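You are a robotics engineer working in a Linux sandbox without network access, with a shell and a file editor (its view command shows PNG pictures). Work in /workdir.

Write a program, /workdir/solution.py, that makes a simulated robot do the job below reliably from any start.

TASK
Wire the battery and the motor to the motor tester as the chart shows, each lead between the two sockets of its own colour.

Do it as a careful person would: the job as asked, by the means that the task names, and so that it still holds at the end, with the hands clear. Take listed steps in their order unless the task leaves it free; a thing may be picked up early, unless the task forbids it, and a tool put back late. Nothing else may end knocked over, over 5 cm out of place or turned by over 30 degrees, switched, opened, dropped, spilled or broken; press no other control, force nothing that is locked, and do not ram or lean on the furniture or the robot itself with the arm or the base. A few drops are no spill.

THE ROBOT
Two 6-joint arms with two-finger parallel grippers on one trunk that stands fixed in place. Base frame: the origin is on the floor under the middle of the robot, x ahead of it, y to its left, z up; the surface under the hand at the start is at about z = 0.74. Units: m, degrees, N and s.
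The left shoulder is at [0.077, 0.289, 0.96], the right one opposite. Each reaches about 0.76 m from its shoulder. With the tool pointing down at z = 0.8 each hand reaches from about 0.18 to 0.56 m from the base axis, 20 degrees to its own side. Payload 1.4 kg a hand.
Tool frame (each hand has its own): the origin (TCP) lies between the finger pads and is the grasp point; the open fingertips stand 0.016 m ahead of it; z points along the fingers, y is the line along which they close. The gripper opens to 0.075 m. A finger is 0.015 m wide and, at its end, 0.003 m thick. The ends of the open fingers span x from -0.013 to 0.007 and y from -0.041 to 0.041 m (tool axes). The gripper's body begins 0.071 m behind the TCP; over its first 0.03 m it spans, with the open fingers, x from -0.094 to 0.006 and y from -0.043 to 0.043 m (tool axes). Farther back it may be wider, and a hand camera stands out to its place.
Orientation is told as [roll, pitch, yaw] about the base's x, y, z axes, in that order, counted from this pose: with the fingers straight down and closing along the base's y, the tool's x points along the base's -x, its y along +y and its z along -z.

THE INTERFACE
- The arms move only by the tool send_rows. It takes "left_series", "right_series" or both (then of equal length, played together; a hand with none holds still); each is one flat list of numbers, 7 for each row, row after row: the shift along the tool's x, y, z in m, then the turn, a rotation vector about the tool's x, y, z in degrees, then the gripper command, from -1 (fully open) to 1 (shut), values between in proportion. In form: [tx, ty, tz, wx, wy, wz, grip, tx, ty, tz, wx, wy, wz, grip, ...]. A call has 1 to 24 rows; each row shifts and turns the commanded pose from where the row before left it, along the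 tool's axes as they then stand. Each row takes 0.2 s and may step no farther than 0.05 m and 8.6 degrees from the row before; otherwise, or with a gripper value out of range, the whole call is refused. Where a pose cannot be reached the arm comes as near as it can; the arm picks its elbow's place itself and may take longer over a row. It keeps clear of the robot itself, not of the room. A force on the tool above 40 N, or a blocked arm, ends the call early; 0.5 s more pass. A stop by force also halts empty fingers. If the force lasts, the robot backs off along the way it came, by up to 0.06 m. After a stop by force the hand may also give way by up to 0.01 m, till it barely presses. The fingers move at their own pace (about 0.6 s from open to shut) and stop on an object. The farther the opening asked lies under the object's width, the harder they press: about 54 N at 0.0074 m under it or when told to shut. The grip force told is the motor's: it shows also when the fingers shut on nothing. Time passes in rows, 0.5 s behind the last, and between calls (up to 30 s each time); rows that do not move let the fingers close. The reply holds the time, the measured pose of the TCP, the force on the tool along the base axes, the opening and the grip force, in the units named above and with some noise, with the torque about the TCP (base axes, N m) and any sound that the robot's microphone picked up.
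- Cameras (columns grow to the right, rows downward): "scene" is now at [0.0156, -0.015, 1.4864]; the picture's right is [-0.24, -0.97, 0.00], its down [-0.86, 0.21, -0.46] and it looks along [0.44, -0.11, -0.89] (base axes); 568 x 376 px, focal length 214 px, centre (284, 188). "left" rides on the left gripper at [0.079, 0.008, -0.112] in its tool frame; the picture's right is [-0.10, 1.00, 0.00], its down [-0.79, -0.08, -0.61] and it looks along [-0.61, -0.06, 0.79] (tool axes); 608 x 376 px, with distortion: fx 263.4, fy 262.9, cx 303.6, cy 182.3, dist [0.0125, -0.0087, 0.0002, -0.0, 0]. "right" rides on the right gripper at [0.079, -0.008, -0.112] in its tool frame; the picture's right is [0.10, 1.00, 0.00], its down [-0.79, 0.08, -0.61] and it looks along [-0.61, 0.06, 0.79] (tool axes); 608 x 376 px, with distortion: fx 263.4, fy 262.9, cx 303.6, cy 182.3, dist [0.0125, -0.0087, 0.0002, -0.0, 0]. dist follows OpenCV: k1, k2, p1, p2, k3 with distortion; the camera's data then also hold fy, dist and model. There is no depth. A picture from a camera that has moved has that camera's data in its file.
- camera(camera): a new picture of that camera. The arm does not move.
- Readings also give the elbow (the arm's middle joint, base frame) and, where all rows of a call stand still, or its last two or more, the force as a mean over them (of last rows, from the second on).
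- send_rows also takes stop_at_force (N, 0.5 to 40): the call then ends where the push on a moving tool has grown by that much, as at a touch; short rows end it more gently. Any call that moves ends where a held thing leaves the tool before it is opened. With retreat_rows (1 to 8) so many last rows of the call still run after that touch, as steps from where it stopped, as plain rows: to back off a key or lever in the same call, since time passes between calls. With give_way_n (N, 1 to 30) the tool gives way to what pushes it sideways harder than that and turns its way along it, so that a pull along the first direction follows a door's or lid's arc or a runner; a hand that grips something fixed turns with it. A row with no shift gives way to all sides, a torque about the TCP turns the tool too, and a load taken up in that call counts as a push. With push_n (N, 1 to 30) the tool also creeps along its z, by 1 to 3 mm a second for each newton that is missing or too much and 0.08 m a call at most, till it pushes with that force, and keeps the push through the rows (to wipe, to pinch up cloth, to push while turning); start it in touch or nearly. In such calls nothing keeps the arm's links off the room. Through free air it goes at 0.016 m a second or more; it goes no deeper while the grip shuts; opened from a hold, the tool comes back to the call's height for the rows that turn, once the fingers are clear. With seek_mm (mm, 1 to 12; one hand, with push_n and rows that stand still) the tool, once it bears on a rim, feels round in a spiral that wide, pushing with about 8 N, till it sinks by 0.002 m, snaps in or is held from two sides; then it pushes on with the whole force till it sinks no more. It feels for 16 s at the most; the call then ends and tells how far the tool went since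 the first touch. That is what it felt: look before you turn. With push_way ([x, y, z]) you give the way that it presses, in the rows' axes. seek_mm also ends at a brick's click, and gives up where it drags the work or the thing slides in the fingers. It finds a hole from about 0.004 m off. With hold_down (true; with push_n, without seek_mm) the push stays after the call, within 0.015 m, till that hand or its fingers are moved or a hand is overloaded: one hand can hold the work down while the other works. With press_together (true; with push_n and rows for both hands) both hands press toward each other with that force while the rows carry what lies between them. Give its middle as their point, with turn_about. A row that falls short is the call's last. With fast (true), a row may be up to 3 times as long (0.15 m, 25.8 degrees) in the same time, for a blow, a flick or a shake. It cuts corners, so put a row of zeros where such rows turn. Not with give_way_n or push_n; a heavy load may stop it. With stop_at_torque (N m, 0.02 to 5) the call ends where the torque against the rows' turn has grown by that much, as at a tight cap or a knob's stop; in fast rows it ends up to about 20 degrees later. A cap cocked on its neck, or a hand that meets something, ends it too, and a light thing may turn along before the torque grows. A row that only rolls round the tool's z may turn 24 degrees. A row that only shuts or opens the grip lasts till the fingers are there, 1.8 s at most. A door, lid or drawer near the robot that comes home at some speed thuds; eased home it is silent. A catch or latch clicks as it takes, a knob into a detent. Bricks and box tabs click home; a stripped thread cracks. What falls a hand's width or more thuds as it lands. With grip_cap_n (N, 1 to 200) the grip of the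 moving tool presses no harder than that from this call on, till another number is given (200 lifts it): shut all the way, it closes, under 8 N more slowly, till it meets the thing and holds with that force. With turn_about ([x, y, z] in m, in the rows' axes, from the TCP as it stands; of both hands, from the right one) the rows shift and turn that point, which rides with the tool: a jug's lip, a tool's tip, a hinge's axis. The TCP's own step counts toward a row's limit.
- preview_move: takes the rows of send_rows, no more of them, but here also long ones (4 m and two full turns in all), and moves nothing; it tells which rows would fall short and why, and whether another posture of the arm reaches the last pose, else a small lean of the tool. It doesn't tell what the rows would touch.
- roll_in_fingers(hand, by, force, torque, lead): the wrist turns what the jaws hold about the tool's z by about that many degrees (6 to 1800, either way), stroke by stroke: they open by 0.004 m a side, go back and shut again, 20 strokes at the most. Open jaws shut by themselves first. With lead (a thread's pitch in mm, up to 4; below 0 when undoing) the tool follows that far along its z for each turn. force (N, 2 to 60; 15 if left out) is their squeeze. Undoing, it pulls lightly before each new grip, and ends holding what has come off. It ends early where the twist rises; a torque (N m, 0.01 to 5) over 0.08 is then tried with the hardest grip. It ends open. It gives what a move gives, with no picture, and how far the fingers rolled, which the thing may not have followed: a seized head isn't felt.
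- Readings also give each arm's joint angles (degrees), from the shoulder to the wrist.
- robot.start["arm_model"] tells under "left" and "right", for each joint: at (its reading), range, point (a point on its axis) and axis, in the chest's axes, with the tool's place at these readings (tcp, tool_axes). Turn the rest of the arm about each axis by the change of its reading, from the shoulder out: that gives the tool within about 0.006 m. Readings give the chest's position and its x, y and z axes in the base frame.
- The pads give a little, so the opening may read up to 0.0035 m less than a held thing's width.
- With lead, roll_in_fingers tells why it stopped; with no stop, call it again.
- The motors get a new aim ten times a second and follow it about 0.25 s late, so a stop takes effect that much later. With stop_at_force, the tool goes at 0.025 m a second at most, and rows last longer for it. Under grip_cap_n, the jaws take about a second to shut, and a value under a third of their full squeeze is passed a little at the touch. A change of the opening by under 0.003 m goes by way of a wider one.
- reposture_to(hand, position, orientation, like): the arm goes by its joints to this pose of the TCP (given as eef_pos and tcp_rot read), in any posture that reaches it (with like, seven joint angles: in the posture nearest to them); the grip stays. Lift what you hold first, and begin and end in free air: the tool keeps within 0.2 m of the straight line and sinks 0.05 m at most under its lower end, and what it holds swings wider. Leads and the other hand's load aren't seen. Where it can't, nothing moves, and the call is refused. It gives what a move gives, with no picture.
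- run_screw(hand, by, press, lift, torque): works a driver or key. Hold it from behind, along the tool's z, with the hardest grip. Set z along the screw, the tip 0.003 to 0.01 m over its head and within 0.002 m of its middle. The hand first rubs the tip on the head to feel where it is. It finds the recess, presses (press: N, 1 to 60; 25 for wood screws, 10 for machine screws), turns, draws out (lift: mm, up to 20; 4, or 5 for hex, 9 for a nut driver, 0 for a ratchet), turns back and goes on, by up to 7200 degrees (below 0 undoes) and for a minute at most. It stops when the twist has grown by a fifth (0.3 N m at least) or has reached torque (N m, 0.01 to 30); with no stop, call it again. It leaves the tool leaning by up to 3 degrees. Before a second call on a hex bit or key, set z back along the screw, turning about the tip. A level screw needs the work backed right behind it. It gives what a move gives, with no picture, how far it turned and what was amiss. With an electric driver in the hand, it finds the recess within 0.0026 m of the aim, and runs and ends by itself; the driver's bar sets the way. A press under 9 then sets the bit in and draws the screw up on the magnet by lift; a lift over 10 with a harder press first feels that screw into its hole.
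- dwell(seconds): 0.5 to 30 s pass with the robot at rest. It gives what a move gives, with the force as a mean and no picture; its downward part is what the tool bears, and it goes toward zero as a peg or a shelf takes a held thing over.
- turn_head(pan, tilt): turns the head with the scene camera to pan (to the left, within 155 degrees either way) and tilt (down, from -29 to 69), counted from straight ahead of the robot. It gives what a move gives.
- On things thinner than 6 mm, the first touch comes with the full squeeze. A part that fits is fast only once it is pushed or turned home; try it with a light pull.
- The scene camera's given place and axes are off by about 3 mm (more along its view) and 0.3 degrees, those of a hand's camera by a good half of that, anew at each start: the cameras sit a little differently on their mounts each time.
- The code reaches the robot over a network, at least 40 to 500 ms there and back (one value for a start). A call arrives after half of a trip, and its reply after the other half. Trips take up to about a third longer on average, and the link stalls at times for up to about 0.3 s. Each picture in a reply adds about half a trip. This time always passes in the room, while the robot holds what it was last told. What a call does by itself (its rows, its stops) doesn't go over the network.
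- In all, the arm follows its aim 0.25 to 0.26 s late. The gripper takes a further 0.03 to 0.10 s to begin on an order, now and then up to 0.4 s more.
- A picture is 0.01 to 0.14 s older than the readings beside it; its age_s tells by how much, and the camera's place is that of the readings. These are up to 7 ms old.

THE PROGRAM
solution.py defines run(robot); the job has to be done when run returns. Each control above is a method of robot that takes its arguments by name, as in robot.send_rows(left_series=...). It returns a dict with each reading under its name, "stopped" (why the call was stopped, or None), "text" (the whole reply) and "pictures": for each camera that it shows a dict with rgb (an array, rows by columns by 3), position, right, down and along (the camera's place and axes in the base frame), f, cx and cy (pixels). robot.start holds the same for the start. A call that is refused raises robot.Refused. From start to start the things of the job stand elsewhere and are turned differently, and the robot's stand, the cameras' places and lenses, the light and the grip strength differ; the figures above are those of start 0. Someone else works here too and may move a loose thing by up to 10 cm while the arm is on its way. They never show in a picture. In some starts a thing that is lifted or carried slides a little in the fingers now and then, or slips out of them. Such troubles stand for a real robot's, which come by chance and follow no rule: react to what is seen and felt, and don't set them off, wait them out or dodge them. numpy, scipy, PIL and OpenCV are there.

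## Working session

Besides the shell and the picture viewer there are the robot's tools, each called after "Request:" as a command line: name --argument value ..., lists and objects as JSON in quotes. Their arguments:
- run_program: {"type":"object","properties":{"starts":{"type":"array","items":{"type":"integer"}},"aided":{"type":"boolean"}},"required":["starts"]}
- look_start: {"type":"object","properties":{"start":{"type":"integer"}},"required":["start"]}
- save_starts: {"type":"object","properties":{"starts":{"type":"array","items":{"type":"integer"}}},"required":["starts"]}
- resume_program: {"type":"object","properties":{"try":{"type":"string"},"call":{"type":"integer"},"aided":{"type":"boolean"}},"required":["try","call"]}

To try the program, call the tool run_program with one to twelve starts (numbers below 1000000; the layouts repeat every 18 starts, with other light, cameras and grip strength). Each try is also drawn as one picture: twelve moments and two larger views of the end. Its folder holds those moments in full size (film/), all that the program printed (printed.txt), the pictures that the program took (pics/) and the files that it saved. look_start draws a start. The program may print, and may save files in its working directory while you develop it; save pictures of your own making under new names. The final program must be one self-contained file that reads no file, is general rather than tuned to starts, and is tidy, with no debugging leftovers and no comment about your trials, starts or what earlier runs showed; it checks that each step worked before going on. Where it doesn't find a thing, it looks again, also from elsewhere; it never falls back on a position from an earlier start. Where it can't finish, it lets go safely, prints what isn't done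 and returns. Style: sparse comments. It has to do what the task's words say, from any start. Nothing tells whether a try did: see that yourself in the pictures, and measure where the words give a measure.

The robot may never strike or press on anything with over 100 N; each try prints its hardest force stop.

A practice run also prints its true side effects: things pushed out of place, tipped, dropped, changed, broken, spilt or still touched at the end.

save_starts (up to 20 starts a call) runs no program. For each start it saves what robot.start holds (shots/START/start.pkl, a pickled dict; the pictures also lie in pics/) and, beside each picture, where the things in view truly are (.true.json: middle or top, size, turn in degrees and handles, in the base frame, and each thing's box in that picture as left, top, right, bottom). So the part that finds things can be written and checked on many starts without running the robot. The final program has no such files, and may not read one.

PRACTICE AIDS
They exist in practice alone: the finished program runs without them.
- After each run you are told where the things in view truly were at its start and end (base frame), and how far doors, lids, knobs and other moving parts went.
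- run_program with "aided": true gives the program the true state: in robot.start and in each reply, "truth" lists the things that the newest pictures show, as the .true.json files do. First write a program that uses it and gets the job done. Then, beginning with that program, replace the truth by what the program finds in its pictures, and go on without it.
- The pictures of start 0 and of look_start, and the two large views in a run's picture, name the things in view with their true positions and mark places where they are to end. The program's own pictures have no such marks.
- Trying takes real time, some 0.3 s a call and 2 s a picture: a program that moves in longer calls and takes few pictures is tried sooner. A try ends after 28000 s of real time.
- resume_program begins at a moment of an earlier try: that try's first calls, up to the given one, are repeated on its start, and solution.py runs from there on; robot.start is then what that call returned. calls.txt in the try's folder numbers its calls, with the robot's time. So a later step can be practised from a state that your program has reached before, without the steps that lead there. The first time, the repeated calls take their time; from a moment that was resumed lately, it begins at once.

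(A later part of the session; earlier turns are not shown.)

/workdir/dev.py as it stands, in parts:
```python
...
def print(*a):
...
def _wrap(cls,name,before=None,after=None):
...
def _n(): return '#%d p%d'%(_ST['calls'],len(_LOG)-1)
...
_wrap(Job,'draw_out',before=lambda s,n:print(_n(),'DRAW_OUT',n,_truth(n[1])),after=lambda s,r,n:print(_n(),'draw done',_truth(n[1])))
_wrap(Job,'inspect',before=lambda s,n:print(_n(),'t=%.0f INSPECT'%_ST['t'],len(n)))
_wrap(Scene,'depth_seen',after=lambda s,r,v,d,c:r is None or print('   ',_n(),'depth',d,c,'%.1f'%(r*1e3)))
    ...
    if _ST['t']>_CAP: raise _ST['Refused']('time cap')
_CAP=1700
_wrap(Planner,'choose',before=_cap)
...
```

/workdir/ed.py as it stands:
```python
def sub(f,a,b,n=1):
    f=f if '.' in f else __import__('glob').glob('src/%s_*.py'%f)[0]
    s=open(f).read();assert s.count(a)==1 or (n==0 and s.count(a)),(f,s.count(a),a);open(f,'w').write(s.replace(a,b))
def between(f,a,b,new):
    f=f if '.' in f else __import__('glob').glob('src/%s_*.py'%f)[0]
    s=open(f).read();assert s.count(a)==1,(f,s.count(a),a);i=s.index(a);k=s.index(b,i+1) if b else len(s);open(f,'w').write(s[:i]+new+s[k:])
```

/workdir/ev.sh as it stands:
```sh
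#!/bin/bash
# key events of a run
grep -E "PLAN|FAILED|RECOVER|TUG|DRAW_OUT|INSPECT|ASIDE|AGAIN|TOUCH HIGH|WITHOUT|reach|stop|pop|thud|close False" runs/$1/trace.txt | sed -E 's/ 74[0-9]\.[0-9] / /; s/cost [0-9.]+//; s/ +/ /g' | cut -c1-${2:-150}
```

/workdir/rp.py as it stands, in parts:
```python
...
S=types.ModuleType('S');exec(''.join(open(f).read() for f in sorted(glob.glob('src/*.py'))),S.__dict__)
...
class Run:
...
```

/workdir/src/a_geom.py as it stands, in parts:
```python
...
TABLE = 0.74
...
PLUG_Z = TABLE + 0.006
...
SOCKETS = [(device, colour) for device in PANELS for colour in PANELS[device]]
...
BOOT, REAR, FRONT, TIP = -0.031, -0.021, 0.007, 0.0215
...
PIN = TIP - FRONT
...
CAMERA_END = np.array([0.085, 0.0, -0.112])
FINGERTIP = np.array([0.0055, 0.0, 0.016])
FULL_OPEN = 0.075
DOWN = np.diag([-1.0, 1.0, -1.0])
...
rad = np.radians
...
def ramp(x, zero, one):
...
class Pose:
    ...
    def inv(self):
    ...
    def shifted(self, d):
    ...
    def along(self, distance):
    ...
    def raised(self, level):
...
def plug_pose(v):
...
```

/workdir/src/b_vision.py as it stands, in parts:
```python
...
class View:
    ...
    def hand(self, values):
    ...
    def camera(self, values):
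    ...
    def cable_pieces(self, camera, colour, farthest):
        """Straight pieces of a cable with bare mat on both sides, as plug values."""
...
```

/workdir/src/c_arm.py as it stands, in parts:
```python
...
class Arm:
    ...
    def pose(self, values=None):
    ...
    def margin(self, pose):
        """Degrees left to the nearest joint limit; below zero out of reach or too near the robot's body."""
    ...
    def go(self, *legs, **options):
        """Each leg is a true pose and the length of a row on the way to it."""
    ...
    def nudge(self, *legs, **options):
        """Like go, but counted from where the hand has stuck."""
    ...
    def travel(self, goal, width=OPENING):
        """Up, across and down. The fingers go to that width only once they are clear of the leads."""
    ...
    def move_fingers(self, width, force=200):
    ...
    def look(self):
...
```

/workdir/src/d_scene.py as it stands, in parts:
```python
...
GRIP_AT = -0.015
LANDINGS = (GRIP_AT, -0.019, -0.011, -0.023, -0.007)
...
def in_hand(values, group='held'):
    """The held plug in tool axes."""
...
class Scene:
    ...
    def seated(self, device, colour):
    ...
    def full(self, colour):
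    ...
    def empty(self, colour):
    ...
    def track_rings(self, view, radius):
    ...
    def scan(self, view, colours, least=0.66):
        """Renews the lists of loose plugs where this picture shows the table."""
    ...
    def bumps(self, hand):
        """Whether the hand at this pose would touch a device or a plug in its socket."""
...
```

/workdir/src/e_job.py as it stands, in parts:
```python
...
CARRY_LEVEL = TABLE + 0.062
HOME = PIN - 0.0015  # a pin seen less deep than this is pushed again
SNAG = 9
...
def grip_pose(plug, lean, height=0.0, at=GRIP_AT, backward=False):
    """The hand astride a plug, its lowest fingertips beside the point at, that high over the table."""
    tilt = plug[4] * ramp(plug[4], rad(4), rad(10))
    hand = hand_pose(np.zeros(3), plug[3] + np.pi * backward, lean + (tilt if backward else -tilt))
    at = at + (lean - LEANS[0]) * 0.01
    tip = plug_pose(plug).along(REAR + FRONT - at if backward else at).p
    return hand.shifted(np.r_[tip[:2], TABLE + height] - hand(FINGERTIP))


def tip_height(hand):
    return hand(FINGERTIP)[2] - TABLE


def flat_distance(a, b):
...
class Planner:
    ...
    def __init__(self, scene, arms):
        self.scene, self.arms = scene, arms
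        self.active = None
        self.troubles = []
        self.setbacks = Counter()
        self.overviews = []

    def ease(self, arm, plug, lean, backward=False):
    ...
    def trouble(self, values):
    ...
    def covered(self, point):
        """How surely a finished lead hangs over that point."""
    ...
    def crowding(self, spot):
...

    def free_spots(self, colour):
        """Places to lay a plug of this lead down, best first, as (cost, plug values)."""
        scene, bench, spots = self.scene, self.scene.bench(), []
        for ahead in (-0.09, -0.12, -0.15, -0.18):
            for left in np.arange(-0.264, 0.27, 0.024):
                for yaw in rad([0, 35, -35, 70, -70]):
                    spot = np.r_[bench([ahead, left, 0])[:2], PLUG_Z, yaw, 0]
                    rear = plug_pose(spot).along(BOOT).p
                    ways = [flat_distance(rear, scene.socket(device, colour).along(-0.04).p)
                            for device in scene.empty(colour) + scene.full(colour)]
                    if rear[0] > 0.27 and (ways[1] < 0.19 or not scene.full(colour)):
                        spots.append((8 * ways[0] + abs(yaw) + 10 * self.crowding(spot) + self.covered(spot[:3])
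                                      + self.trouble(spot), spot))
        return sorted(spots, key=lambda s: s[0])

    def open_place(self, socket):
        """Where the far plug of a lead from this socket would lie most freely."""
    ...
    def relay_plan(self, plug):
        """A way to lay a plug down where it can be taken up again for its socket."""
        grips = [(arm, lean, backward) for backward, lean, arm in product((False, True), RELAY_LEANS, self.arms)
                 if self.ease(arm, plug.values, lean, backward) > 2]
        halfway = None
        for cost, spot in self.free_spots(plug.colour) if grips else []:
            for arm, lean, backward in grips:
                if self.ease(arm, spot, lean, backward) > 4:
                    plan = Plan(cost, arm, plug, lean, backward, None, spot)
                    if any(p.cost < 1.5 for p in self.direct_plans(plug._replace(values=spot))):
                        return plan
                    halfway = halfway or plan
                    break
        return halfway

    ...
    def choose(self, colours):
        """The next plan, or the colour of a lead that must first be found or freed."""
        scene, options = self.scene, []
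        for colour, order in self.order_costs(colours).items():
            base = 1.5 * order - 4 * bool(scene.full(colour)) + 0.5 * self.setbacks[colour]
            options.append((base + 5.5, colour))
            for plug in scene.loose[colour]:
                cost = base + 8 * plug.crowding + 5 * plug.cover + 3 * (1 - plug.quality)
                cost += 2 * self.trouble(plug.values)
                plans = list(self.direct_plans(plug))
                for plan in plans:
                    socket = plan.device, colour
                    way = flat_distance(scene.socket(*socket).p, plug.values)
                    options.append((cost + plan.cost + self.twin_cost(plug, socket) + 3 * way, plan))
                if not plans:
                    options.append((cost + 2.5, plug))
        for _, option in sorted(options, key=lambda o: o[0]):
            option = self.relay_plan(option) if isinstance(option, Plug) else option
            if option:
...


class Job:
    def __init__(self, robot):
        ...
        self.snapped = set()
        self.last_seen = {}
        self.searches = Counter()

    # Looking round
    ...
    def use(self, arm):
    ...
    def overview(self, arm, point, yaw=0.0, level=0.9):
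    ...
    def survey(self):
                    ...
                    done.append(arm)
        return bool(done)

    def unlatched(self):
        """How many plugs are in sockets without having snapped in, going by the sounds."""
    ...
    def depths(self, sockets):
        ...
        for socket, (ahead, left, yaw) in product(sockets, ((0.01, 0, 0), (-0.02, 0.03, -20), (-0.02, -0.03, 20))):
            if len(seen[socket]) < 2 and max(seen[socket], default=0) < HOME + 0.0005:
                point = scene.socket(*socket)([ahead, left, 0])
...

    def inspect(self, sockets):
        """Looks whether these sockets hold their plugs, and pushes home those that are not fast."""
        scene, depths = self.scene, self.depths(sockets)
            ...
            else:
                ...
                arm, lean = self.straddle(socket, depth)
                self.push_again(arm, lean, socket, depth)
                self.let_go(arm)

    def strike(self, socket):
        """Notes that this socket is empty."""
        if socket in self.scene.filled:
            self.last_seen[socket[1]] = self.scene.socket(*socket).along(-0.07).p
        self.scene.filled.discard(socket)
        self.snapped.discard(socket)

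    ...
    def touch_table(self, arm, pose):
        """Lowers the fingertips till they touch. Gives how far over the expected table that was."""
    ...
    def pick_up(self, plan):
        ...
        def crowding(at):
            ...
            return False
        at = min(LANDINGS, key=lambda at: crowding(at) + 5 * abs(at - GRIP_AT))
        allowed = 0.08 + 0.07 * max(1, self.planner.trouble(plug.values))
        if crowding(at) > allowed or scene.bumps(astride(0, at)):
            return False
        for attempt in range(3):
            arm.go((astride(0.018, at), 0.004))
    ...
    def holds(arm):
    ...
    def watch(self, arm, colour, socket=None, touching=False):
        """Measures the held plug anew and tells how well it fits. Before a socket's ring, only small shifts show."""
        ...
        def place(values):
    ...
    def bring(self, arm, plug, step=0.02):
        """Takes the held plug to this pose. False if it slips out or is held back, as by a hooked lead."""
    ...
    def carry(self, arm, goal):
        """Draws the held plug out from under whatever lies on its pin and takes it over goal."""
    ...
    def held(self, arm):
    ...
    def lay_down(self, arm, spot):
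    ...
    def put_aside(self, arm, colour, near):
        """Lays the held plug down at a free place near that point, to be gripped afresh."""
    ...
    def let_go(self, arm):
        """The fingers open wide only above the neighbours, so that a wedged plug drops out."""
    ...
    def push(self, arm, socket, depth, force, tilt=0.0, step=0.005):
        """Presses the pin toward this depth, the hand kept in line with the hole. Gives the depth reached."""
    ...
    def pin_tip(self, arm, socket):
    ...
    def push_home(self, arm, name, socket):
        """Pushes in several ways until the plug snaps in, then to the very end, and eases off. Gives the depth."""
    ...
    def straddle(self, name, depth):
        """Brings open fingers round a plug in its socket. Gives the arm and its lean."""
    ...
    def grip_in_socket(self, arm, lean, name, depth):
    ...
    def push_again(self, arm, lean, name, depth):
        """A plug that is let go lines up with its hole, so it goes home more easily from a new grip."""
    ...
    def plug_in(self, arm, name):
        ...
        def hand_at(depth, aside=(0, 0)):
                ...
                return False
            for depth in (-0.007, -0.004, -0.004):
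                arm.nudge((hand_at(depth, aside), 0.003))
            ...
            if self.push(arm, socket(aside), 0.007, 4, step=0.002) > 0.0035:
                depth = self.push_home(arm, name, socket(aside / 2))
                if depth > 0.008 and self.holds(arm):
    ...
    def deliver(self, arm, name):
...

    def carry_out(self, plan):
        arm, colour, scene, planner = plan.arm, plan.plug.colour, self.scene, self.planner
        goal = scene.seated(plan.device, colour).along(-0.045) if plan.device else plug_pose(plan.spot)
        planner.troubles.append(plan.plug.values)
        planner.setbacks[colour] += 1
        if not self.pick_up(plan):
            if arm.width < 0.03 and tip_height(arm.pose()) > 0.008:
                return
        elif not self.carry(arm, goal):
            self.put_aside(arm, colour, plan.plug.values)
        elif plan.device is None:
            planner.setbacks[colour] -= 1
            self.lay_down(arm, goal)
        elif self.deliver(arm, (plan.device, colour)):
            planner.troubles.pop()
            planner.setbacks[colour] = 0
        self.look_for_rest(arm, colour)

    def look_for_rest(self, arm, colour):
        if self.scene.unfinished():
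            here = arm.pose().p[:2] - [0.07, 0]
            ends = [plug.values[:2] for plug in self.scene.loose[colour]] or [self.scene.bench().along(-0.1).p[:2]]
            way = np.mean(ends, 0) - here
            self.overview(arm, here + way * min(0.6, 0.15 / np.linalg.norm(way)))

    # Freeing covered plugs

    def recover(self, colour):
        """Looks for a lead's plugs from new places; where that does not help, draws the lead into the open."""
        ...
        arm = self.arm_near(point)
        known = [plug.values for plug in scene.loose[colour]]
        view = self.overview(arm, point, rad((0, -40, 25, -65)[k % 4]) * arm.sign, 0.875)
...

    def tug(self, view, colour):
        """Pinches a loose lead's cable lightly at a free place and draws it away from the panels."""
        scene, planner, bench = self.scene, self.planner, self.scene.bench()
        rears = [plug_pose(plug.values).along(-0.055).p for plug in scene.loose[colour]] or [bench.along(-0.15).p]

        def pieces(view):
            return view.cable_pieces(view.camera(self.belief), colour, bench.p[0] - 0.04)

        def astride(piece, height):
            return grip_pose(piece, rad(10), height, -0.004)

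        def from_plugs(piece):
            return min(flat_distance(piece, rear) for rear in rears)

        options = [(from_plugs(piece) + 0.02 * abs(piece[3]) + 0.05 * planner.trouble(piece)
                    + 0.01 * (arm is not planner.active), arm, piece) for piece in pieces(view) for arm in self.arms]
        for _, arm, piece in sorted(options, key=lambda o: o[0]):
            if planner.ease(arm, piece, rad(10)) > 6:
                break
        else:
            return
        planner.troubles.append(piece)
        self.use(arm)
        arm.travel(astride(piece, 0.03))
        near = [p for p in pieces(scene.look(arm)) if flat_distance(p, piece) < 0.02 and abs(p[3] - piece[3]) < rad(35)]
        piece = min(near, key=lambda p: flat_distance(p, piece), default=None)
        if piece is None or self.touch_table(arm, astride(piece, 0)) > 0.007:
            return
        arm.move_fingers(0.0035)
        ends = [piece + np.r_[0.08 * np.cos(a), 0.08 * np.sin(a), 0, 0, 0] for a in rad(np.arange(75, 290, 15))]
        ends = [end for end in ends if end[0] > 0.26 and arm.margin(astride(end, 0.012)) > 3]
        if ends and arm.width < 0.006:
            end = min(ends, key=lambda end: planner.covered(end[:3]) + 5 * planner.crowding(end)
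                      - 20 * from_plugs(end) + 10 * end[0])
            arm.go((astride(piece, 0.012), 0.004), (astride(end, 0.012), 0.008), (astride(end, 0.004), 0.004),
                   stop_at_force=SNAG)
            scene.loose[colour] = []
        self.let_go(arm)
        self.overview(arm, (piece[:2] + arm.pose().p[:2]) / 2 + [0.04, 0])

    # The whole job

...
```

```bash
cd /workdir; cat > e8.py <<'E'
from ed import *
# lowest fingertip
sub('a',"FINGERTIP = np.array([0.0055, 0.0, 0.016])\n","FINGERTIP = np.array([[0.0055, 0.0, 0.016], [-0.0058, 0.0, 0.016]])  # its rear and front corner\n")
sub('e',"""    return hand.shifted(np.r_[tip[:2], TABLE + height] - hand(FINGERTIP))
""","""    return hand.shifted(np.r_[tip[:2] - hand(FINGERTIP)[0, :2], height - tip_height(hand)])
""")
sub('e',"return hand(FINGERTIP)[2] - TABLE","return hand(FINGERTIP)[:, 2].min() - TABLE")
sub('e',"its lowest fingertips beside the point at","its fingertips beside the point at")
sub('e',"HOME = PIN - 0.0015 ","HOME = PIN - 0.001 ")
sub('e',"< HOME + 0.0005:","< HOME + 0.0004:")
# planner
sub('e',"        self.setbacks = Counter()\n","        self.setbacks = Counter()\n        self.dead_ends = Counter()\n")
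sub('e',"options.append((base + 5.5, colour))","options.append((base + 5.5 + 2 * self.dead_ends[colour], colour))")
sub('e',"    def free_spots(self, colour):","    def free_spots(self, colour, moved=None):")
sub('e',"""        scene, bench, spots = self.scene, self.scene.bench(), []
        for ahead in (-0.09, -0.12, -0.15, -0.18):
            for left in np.arange(-0.264, 0.27, 0.024):
                for yaw in rad([0, 35, -35, 70, -70]):
                    spot = np.r_[bench([ahead, left, 0])[:2], PLUG_Z, yaw, 0]
                    rear = plug_pose(spot).along(BOOT).p
                    ways = [flat_distance(rear, scene.socket(device, colour).along(-0.04).p)
                            for device in scene.empty(colour) + scene.full(colour)]
                    if rear[0] > 0.27 and (ways[1] < 0.19 or not scene.full(colour)):
                        spots.append((8 * ways[0] + abs(yaw) + 10 * self.crowding(spot) + self.covered(spot[:3])
                                      + self.trouble(spot), spot))
""","""        scene, bench, spots = self.scene, self.scene.bench(), []
        twins = [plug.values for plug in scene.loose[colour] if plug is not moved]
        for ahead, left, yaw in product((-0.09, -0.12, -0.15, -0.18), np.arange(-0.264, 0.27, 0.024),
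                                        rad([0, 35, -35, 70, -70])):
            spot = np.r_[bench([ahead, left, 0])[:2], PLUG_Z, yaw, 0]
            rear = plug_pose(spot).along(BOOT).p
            ways = [flat_distance(rear, scene.socket(device, colour).along(-0.04).p)
                    for device in scene.empty(colour) + scene.full(colour)]
            if rear[0] > 0.27 and (ways[1] < 0.19 or not scene.full(colour)):
                cost = 8 * ways[0] + abs(yaw) + 10 * self.crowding(spot) + self.covered(spot[:3]) + self.trouble(spot)
                spots.append((cost + sum(2 * ramp(abs(spot[1] - twin[1]), 0.05, 0.03) for twin in twins), spot))
""")
sub('e',"self.free_spots(plug.colour) if grips","self.free_spots(plug.colour, plug) if grips")
# job
sub('e',"        self.last_seen = {}\n        self.searches = Counter()\n","        self.first_seen, self.last_seen = {}, {}\n        self.searches, self.replugs = Counter(), Counter()\n")
sub('e',"""        return bool(done)
""","""        self.first_seen = dict(scene.loose)
        return bool(done)
""")
sub('e','''        """Looks whether these sockets hold their plugs, and pushes home those that are not fast."""''','''        """Looks whether these sockets hold their plugs. Those that are not fast are pushed home or taken out."""''')
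sub('e',"""                self.push_again(arm, lean, socket, depth)
                self.let_go(arm)
""","""                self.push_again(arm, lean, socket, depth)
                blocked = self.unlatched() > 0 and socket not in self.snapped and self.replugs[socket] < 3
                if blocked and self.holds(arm) and self.unplug(arm, socket):
                    self.replugs[socket] += 1
                    self.put_aside(arm, socket[1], scene.socket(*socket).along(-0.15).p)
                    self.look_for_rest(arm, socket[1])
                else:
                    self.let_go(arm)
""")
sub('e',"""        at = min(LANDINGS, key=lambda at: crowding(at) + 5 * abs(at - GRIP_AT))
        allowed = 0.08 + 0.07 * max(1, self.planner.trouble(plug.values))
        if crowding(at) > allowed or scene.bumps(astride(0, at)):
            return False
""","""        landings = [at for at in LANDINGS if arm.margin(astride(0, at)) > 0 and not scene.bumps(astride(0, at))]
        at = min(landings, key=lambda at: crowding(at) + 5 * abs(at - GRIP_AT), default=None)
        allowed = 0.08 + 0.07 * max(1, self.planner.trouble(plug.values))
        if at is None or crowding(at) > allowed:
            return False
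""")
between('e',"            for depth in (-0.007, -0.004, -0.004):","                depth = self.push_home(arm, name, socket(aside / 2))","""            for depth in (-0.007, -0.004, -0.004, -0.004, -0.004):
                arm.nudge((hand_at(depth, aside), 0.003))
                self.watch(arm, name[1], socket())
                tip = self.pin_tip(arm, socket(aside))
                if np.linalg.norm(tip[1:]) < 0.0015 and tip[0] > -0.01:
                    break
            arm.nudge((hand_at(-0.002, aside), 0.002))
            probes = (4, 9) if attempt else (4,)
            if any(self.push(arm, socket(aside), 0.007, force, step=0.002) > 0.0035 for force in probes):
""")
between('e',"    def carry_out(self, plan):","    def look_for_rest",'''    def carry_out(self, plan):
        arm, colour, scene, planner = plan.arm, plan.plug.colour, self.scene, self.planner
        name = plan.device, colour
        goal = scene.seated(*name).along(-0.045) if plan.device else plug_pose(plan.spot)
        planner.troubles.append(plan.plug.values)
        planner.setbacks[colour] += 1
        if not self.pick_up(plan):
            if arm.width < 0.03 and tip_height(arm.pose()) > 0.008:
                return
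        elif self.was_dragged(plan.plug) and plan.device:
            self.bring(arm, self.held(arm).raised(CARRY_LEVEL))
            return self.hoist(arm, name)
        elif not self.carry(arm, goal):
            self.put_aside(arm, colour, plan.plug.values)
        elif plan.device is None:
            planner.setbacks[colour] -= 1
            self.lay_down(arm, goal)
        elif self.deliver(arm, name):
            planner.troubles.pop()
            planner.setbacks[colour] = planner.dead_ends[colour] = 0
        self.look_for_rest(arm, colour)

    def was_dragged(self, plug):
        """A lead that has come a long way before it is first taken up is looped through another one."""
        places = self.first_seen.pop(plug.colour, [])
        return min([flat_distance(plug.values, first.values) for first in places], default=0) > 0.11

''')
between('e',"        known = [plug.values for plug in scene.loose[colour]]","    def tug(self",'''        known = bool(scene.loose[colour])
        view = self.overview(arm, point, rad((0, -40, 25, -65)[k % 4]) * arm.sign, 0.875)
        if isinstance(planner.choose([colour]), Plan) or (k % 2 and not known):
            return
        if scene.full(colour):
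            self.inspect([socket for socket in SOCKETS if socket[1] == colour])
            moved = len(scene.full(colour)) != 1 or self.draw_out((scene.full(colour)[0], colour))
        else:
            moved = self.tug(view, colour)
        planner.dead_ends[colour] += not moved

    def unplug(self, arm, name):
        """Pulls the gripped plug out of its socket. One that does not come is pushed home again."""
        socket = self.scene.socket(*name)
        if not any(self.push(arm, socket, 0.004, force, step=0.004) < 0.002 for force in (-7, -10, -13)):
            self.push(arm, socket, PIN, 0)
            self.push_home(arm, name, socket)
            return False
        self.strike(name)
        arm.go((socket.along(-0.07) @ in_hand(self.belief).inv(), 0.008))
        return True

    def draw_out(self, name):
        """Frees a lead's loose plug by way of the one that is plugged in."""
        arm, lean = self.straddle(name, PIN)
        if self.grip_in_socket(arm, lean, name, PIN) and self.unplug(arm, name):
            self.hoist(arm, name)
            return True
        self.let_go(arm)
        return False

    def hoist(self, arm, name):
        """Lifts a whole lead clear by the held plug, and lays it out anew on the way to this socket."""
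        socket = self.scene.socket(*name)
        spot = self.planner.open_place(socket)
        self.scene.loose[name[1]] = []
        self.planner.troubles += [spot + [x, y, 0] for x in (-0.03, 0, 0.03) for y in (-0.02, 0, 0.02)]
        side = np.sign(spot[1] - socket.p[1])
        stops = [(socket.along(-0.17).p, 0.08), (spot + [0.03, 0, 0], 0.33), (spot + [0.03, 0, 0], 0.27),
                 (spot + [0.0, -0.08 * side, 0], 0.15), (socket.along(-0.07).p, CARRY_LEVEL - TABLE)]
        for point, height in stops:
            if self.holds(arm):
                self.bring(arm, Pose(np.r_[max(point[0], 0.32), point[1], TABLE + height], socket.R))
        self.deliver(arm, name)
        self.last_seen[name[1]] = spot
        self.overview(arm, spot)

''')
between('e',"    def tug(self","    # The whole job",'''    def tug(self, view, colour):
        """Pinches a loose lead's cable lightly at a free place and draws it aside. False if there is no such place."""
        scene, planner, bench = self.scene, self.planner, self.scene.bench()
        rears = [plug_pose(plug.values).along(-0.055).p for plug in scene.loose[colour]] or [bench.along(-0.15).p]

        def pieces(view):
            return view.cable_pieces(view.camera(self.belief), colour, bench.p[0] - 0.04)

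        def astride(piece, height):
            return grip_pose(piece, lean, height, -0.004)

        def from_plugs(piece):
            return min(flat_distance(piece, rear) for rear in rears)

        def cost(piece, arm, lean):
            effort = 0.02 * abs(piece[3]) + 0.01 * (arm is not planner.active) - 0.05 * lean
            return from_plugs(piece) + effort + 0.05 * planner.trouble(piece)

        for piece, arm, lean in sorted(product(pieces(view), self.arms, rad([10, -4, -14])), key=lambda o: cost(*o)):
            if min(arm.margin(astride(piece, height)) for height in (0, 0.03)) > 3 and not scene.bumps(astride(piece, 0)):
                break
        else:
            return False
        planner.troubles.append(piece)
        self.use(arm)
        arm.travel(astride(piece, 0.03))
        near = [p for p in pieces(scene.look(arm)) if flat_distance(p, piece) < 0.02 and abs(p[3] - piece[3]) < rad(35)
                and arm.margin(astride(p, 0)) > 0]
        piece = min(near, key=lambda p: flat_distance(p, piece), default=None)
        if piece is None or self.touch_table(arm, astride(piece, 0)) > 0.007:
            return False
        arm.move_fingers(0.0035)
        ends = [piece + np.r_[0.08 * np.cos(a), 0.08 * np.sin(a), 0, 0, 0] for a in rad(np.arange(60, 305, 15))]
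        ends = [end for end in ends if 0.26 < end[0] < max(piece[0] + 0.025, bench.p[0] - 0.13)
                and arm.margin(astride(end, 0.012)) > 3]
        pinched = bool(ends) and arm.width < 0.006
        if pinched:
            end = min(ends, key=lambda end: planner.covered(end[:3]) + 5 * planner.crowding(end)
                      - 20 * from_plugs(end) + 10 * end[0])
            arm.go((astride(piece, 0.012), 0.004), (astride(end, 0.012), 0.008), (astride(end, 0.004), 0.004),
                   stop_at_force=SNAG)
            scene.loose[colour] = []
            self.first_seen.pop(colour, None)
        self.let_go(arm)
        self.overview(arm, (piece[:2] + arm.pose().p[:2]) / 2 + [0.04, 0])
        return pinched

''')
sub('dev.py',"_wrap(Job,'inspect',","_wrap(Job,'hoist',before=lambda s,a,n:print(_n(),'HOIST',n))\n_wrap(Job,'unplug',after=lambda s,r,a,n:print(_n(),'UNPLUG',n,r))\n_wrap(Job,'inspect',")
sub('dev.py',"_CAP=1700","_CAP=2200")
E
python3 e8.py; sed -i 's/PLAN|FAILED/PLAN|HOIST|UNPLUG|FAILED/' ev.sh; awk 'length>120 {print FILENAME":"FNR": "$0}' src/*.py; grep -n "FINGERTIP" src/*.py; cat > t31.py <<'E'
from rp import *
R=Run('017_start26');J=R.job
for i in (64,65,67,68):
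    v=R.view(i);J.scene.track_rings(v,20);J.scene.scan(v,['red']);b=J.belief
    P=v.cable_pieces(v.camera(b),'red',J.scene.bench().p[0]-0.04)
    print(i,len(P))
    for p in P[:14]:
        print('  ',np.round(p[:2]*1e3),round(np.degrees(p[3])),[[round(min(a.margin(S.grip_pose(p,l,h,-0.004)) for h in (0,0.03))) for l in S.rad([10,-4,-14])] for a in J.arms])
    if i==65:break
E
python3 t31.py
```

```text
src/e_job.py:666:             if min(arm.margin(astride(piece, height)) for height in (0, 0.03)) > 3 and not scene.bumps(astride(piece, 0)):
src/a_geom.py:50:FINGERTIP = np.array([[0.0055, 0.0, 0.016], [-0.0058, 0.0, 0.016]])  # its rear and front corner
src/e_job.py:20:    return hand.shifted(np.r_[tip[:2] - hand(FINGERTIP)[0, :2], height - tip_height(hand)])
src/e_job.py:24:    return hand(FINGERTIP)[:, 2].min() - TABLE
64 9
   [272. 146.] -30 [[-1, 52, 39], [-1, 26, 26]]
   [253. 155.] -30 [[-1, -1, 42], [-1, 27, 27]]
   [208. 117.] -15 [[-1, -1, -1], [-1, -1, -1]]
   [284. 141.] -15 [[-1, 51, 39], [-1, 19, 10]]
   [227. 116.] 0 [[-1, -1, 47], [-1, 29, 20]]
   [235. 116.] 0 [[-1, -1, 46], [-1, 28, 19]]
   [259. 116.] 0 [[-1, -1, 43], [-1, 25, 13]]
   [277. 116.] 0 [[-1, 51, 41], [-1, 22, 8]]
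   [212. 117.] 0 [[-1, -1, -1], [-1, -1, 22]]
65 11
   [251. 156.] -30 [[-1, -1, 43], [-1, 26, 27]]
   [293. 140.] -15 [[-1, 50, 38], [26, 17, 7]]
   [233. 164.] -15 [[-1, -1, 46], [-1, 22, 17]]
   [245. 117.] 0 [[-1, -1, 45], [-1, 26, 16]]
   [260. 117.] 0 [[-1, -1, 43], [-1, 24, 13]]
   [280. 119.] 0 [[-1, 51, 41], [-1, 20, 6]]
   [281. 119.] 0 [[-1, 51, 40], [-1, 20, 5]]
   [283. 119.] 0 [[-1, 51, 40], [-1, 20, 4]]
   [284. 119.] 0 [[-1, 51, 40], [-1, 20, 4]]
   [286. 119.] 0 [[-1, 51, 40], [-1, 19, 3]]
   [287. 119.] 0 [[-1, 51, 40], [-1, 19, 2]]
```

```bash
cd /workdir && ls && wc -l src/*.py dev.py && awk 'length>120{print FILENAME": "FNR}' src/*.py
```

```text
base_dev.py
dev.py
dev_exp1.py
dev_exp2.py
e1.py
e2.py
e3.py
e4.py
e5.py
e6.py
e7.py
e8.py
ed.py
ev.sh
exp3.py
exp4.py
kin.py
layouts.pkl
lib0.py
mont.py
old
pics
pm.py
ringv.py
rp.py
runs
shots
solution.py
src
start0
study1.py
study2.py
study3.py
study4.py
t1.py
t10.py
t11.py
t12.py
t13.py
t14.py
t15.py
t16.py
t17.py
t18.py
t19.py
t2.py
t20.py
t21.py
t22.py
t23.py
t24.py
t25.py
t26.py
t27.py
t28.py
t29.py
t3.py
t30.py
t31.py
t4.py
t5.py
t6.py
t7.py
t8.py
t9.py
truecam.py
twins.pkl
v
vis.py
  269 src/a_geom.py
  410 src/b_vision.py
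  137 src/c_arm.py
  207 src/d_scene.py
  733 src/e_job.py
   87 dev.py
 1843 total
src/e_job.py: 666
```

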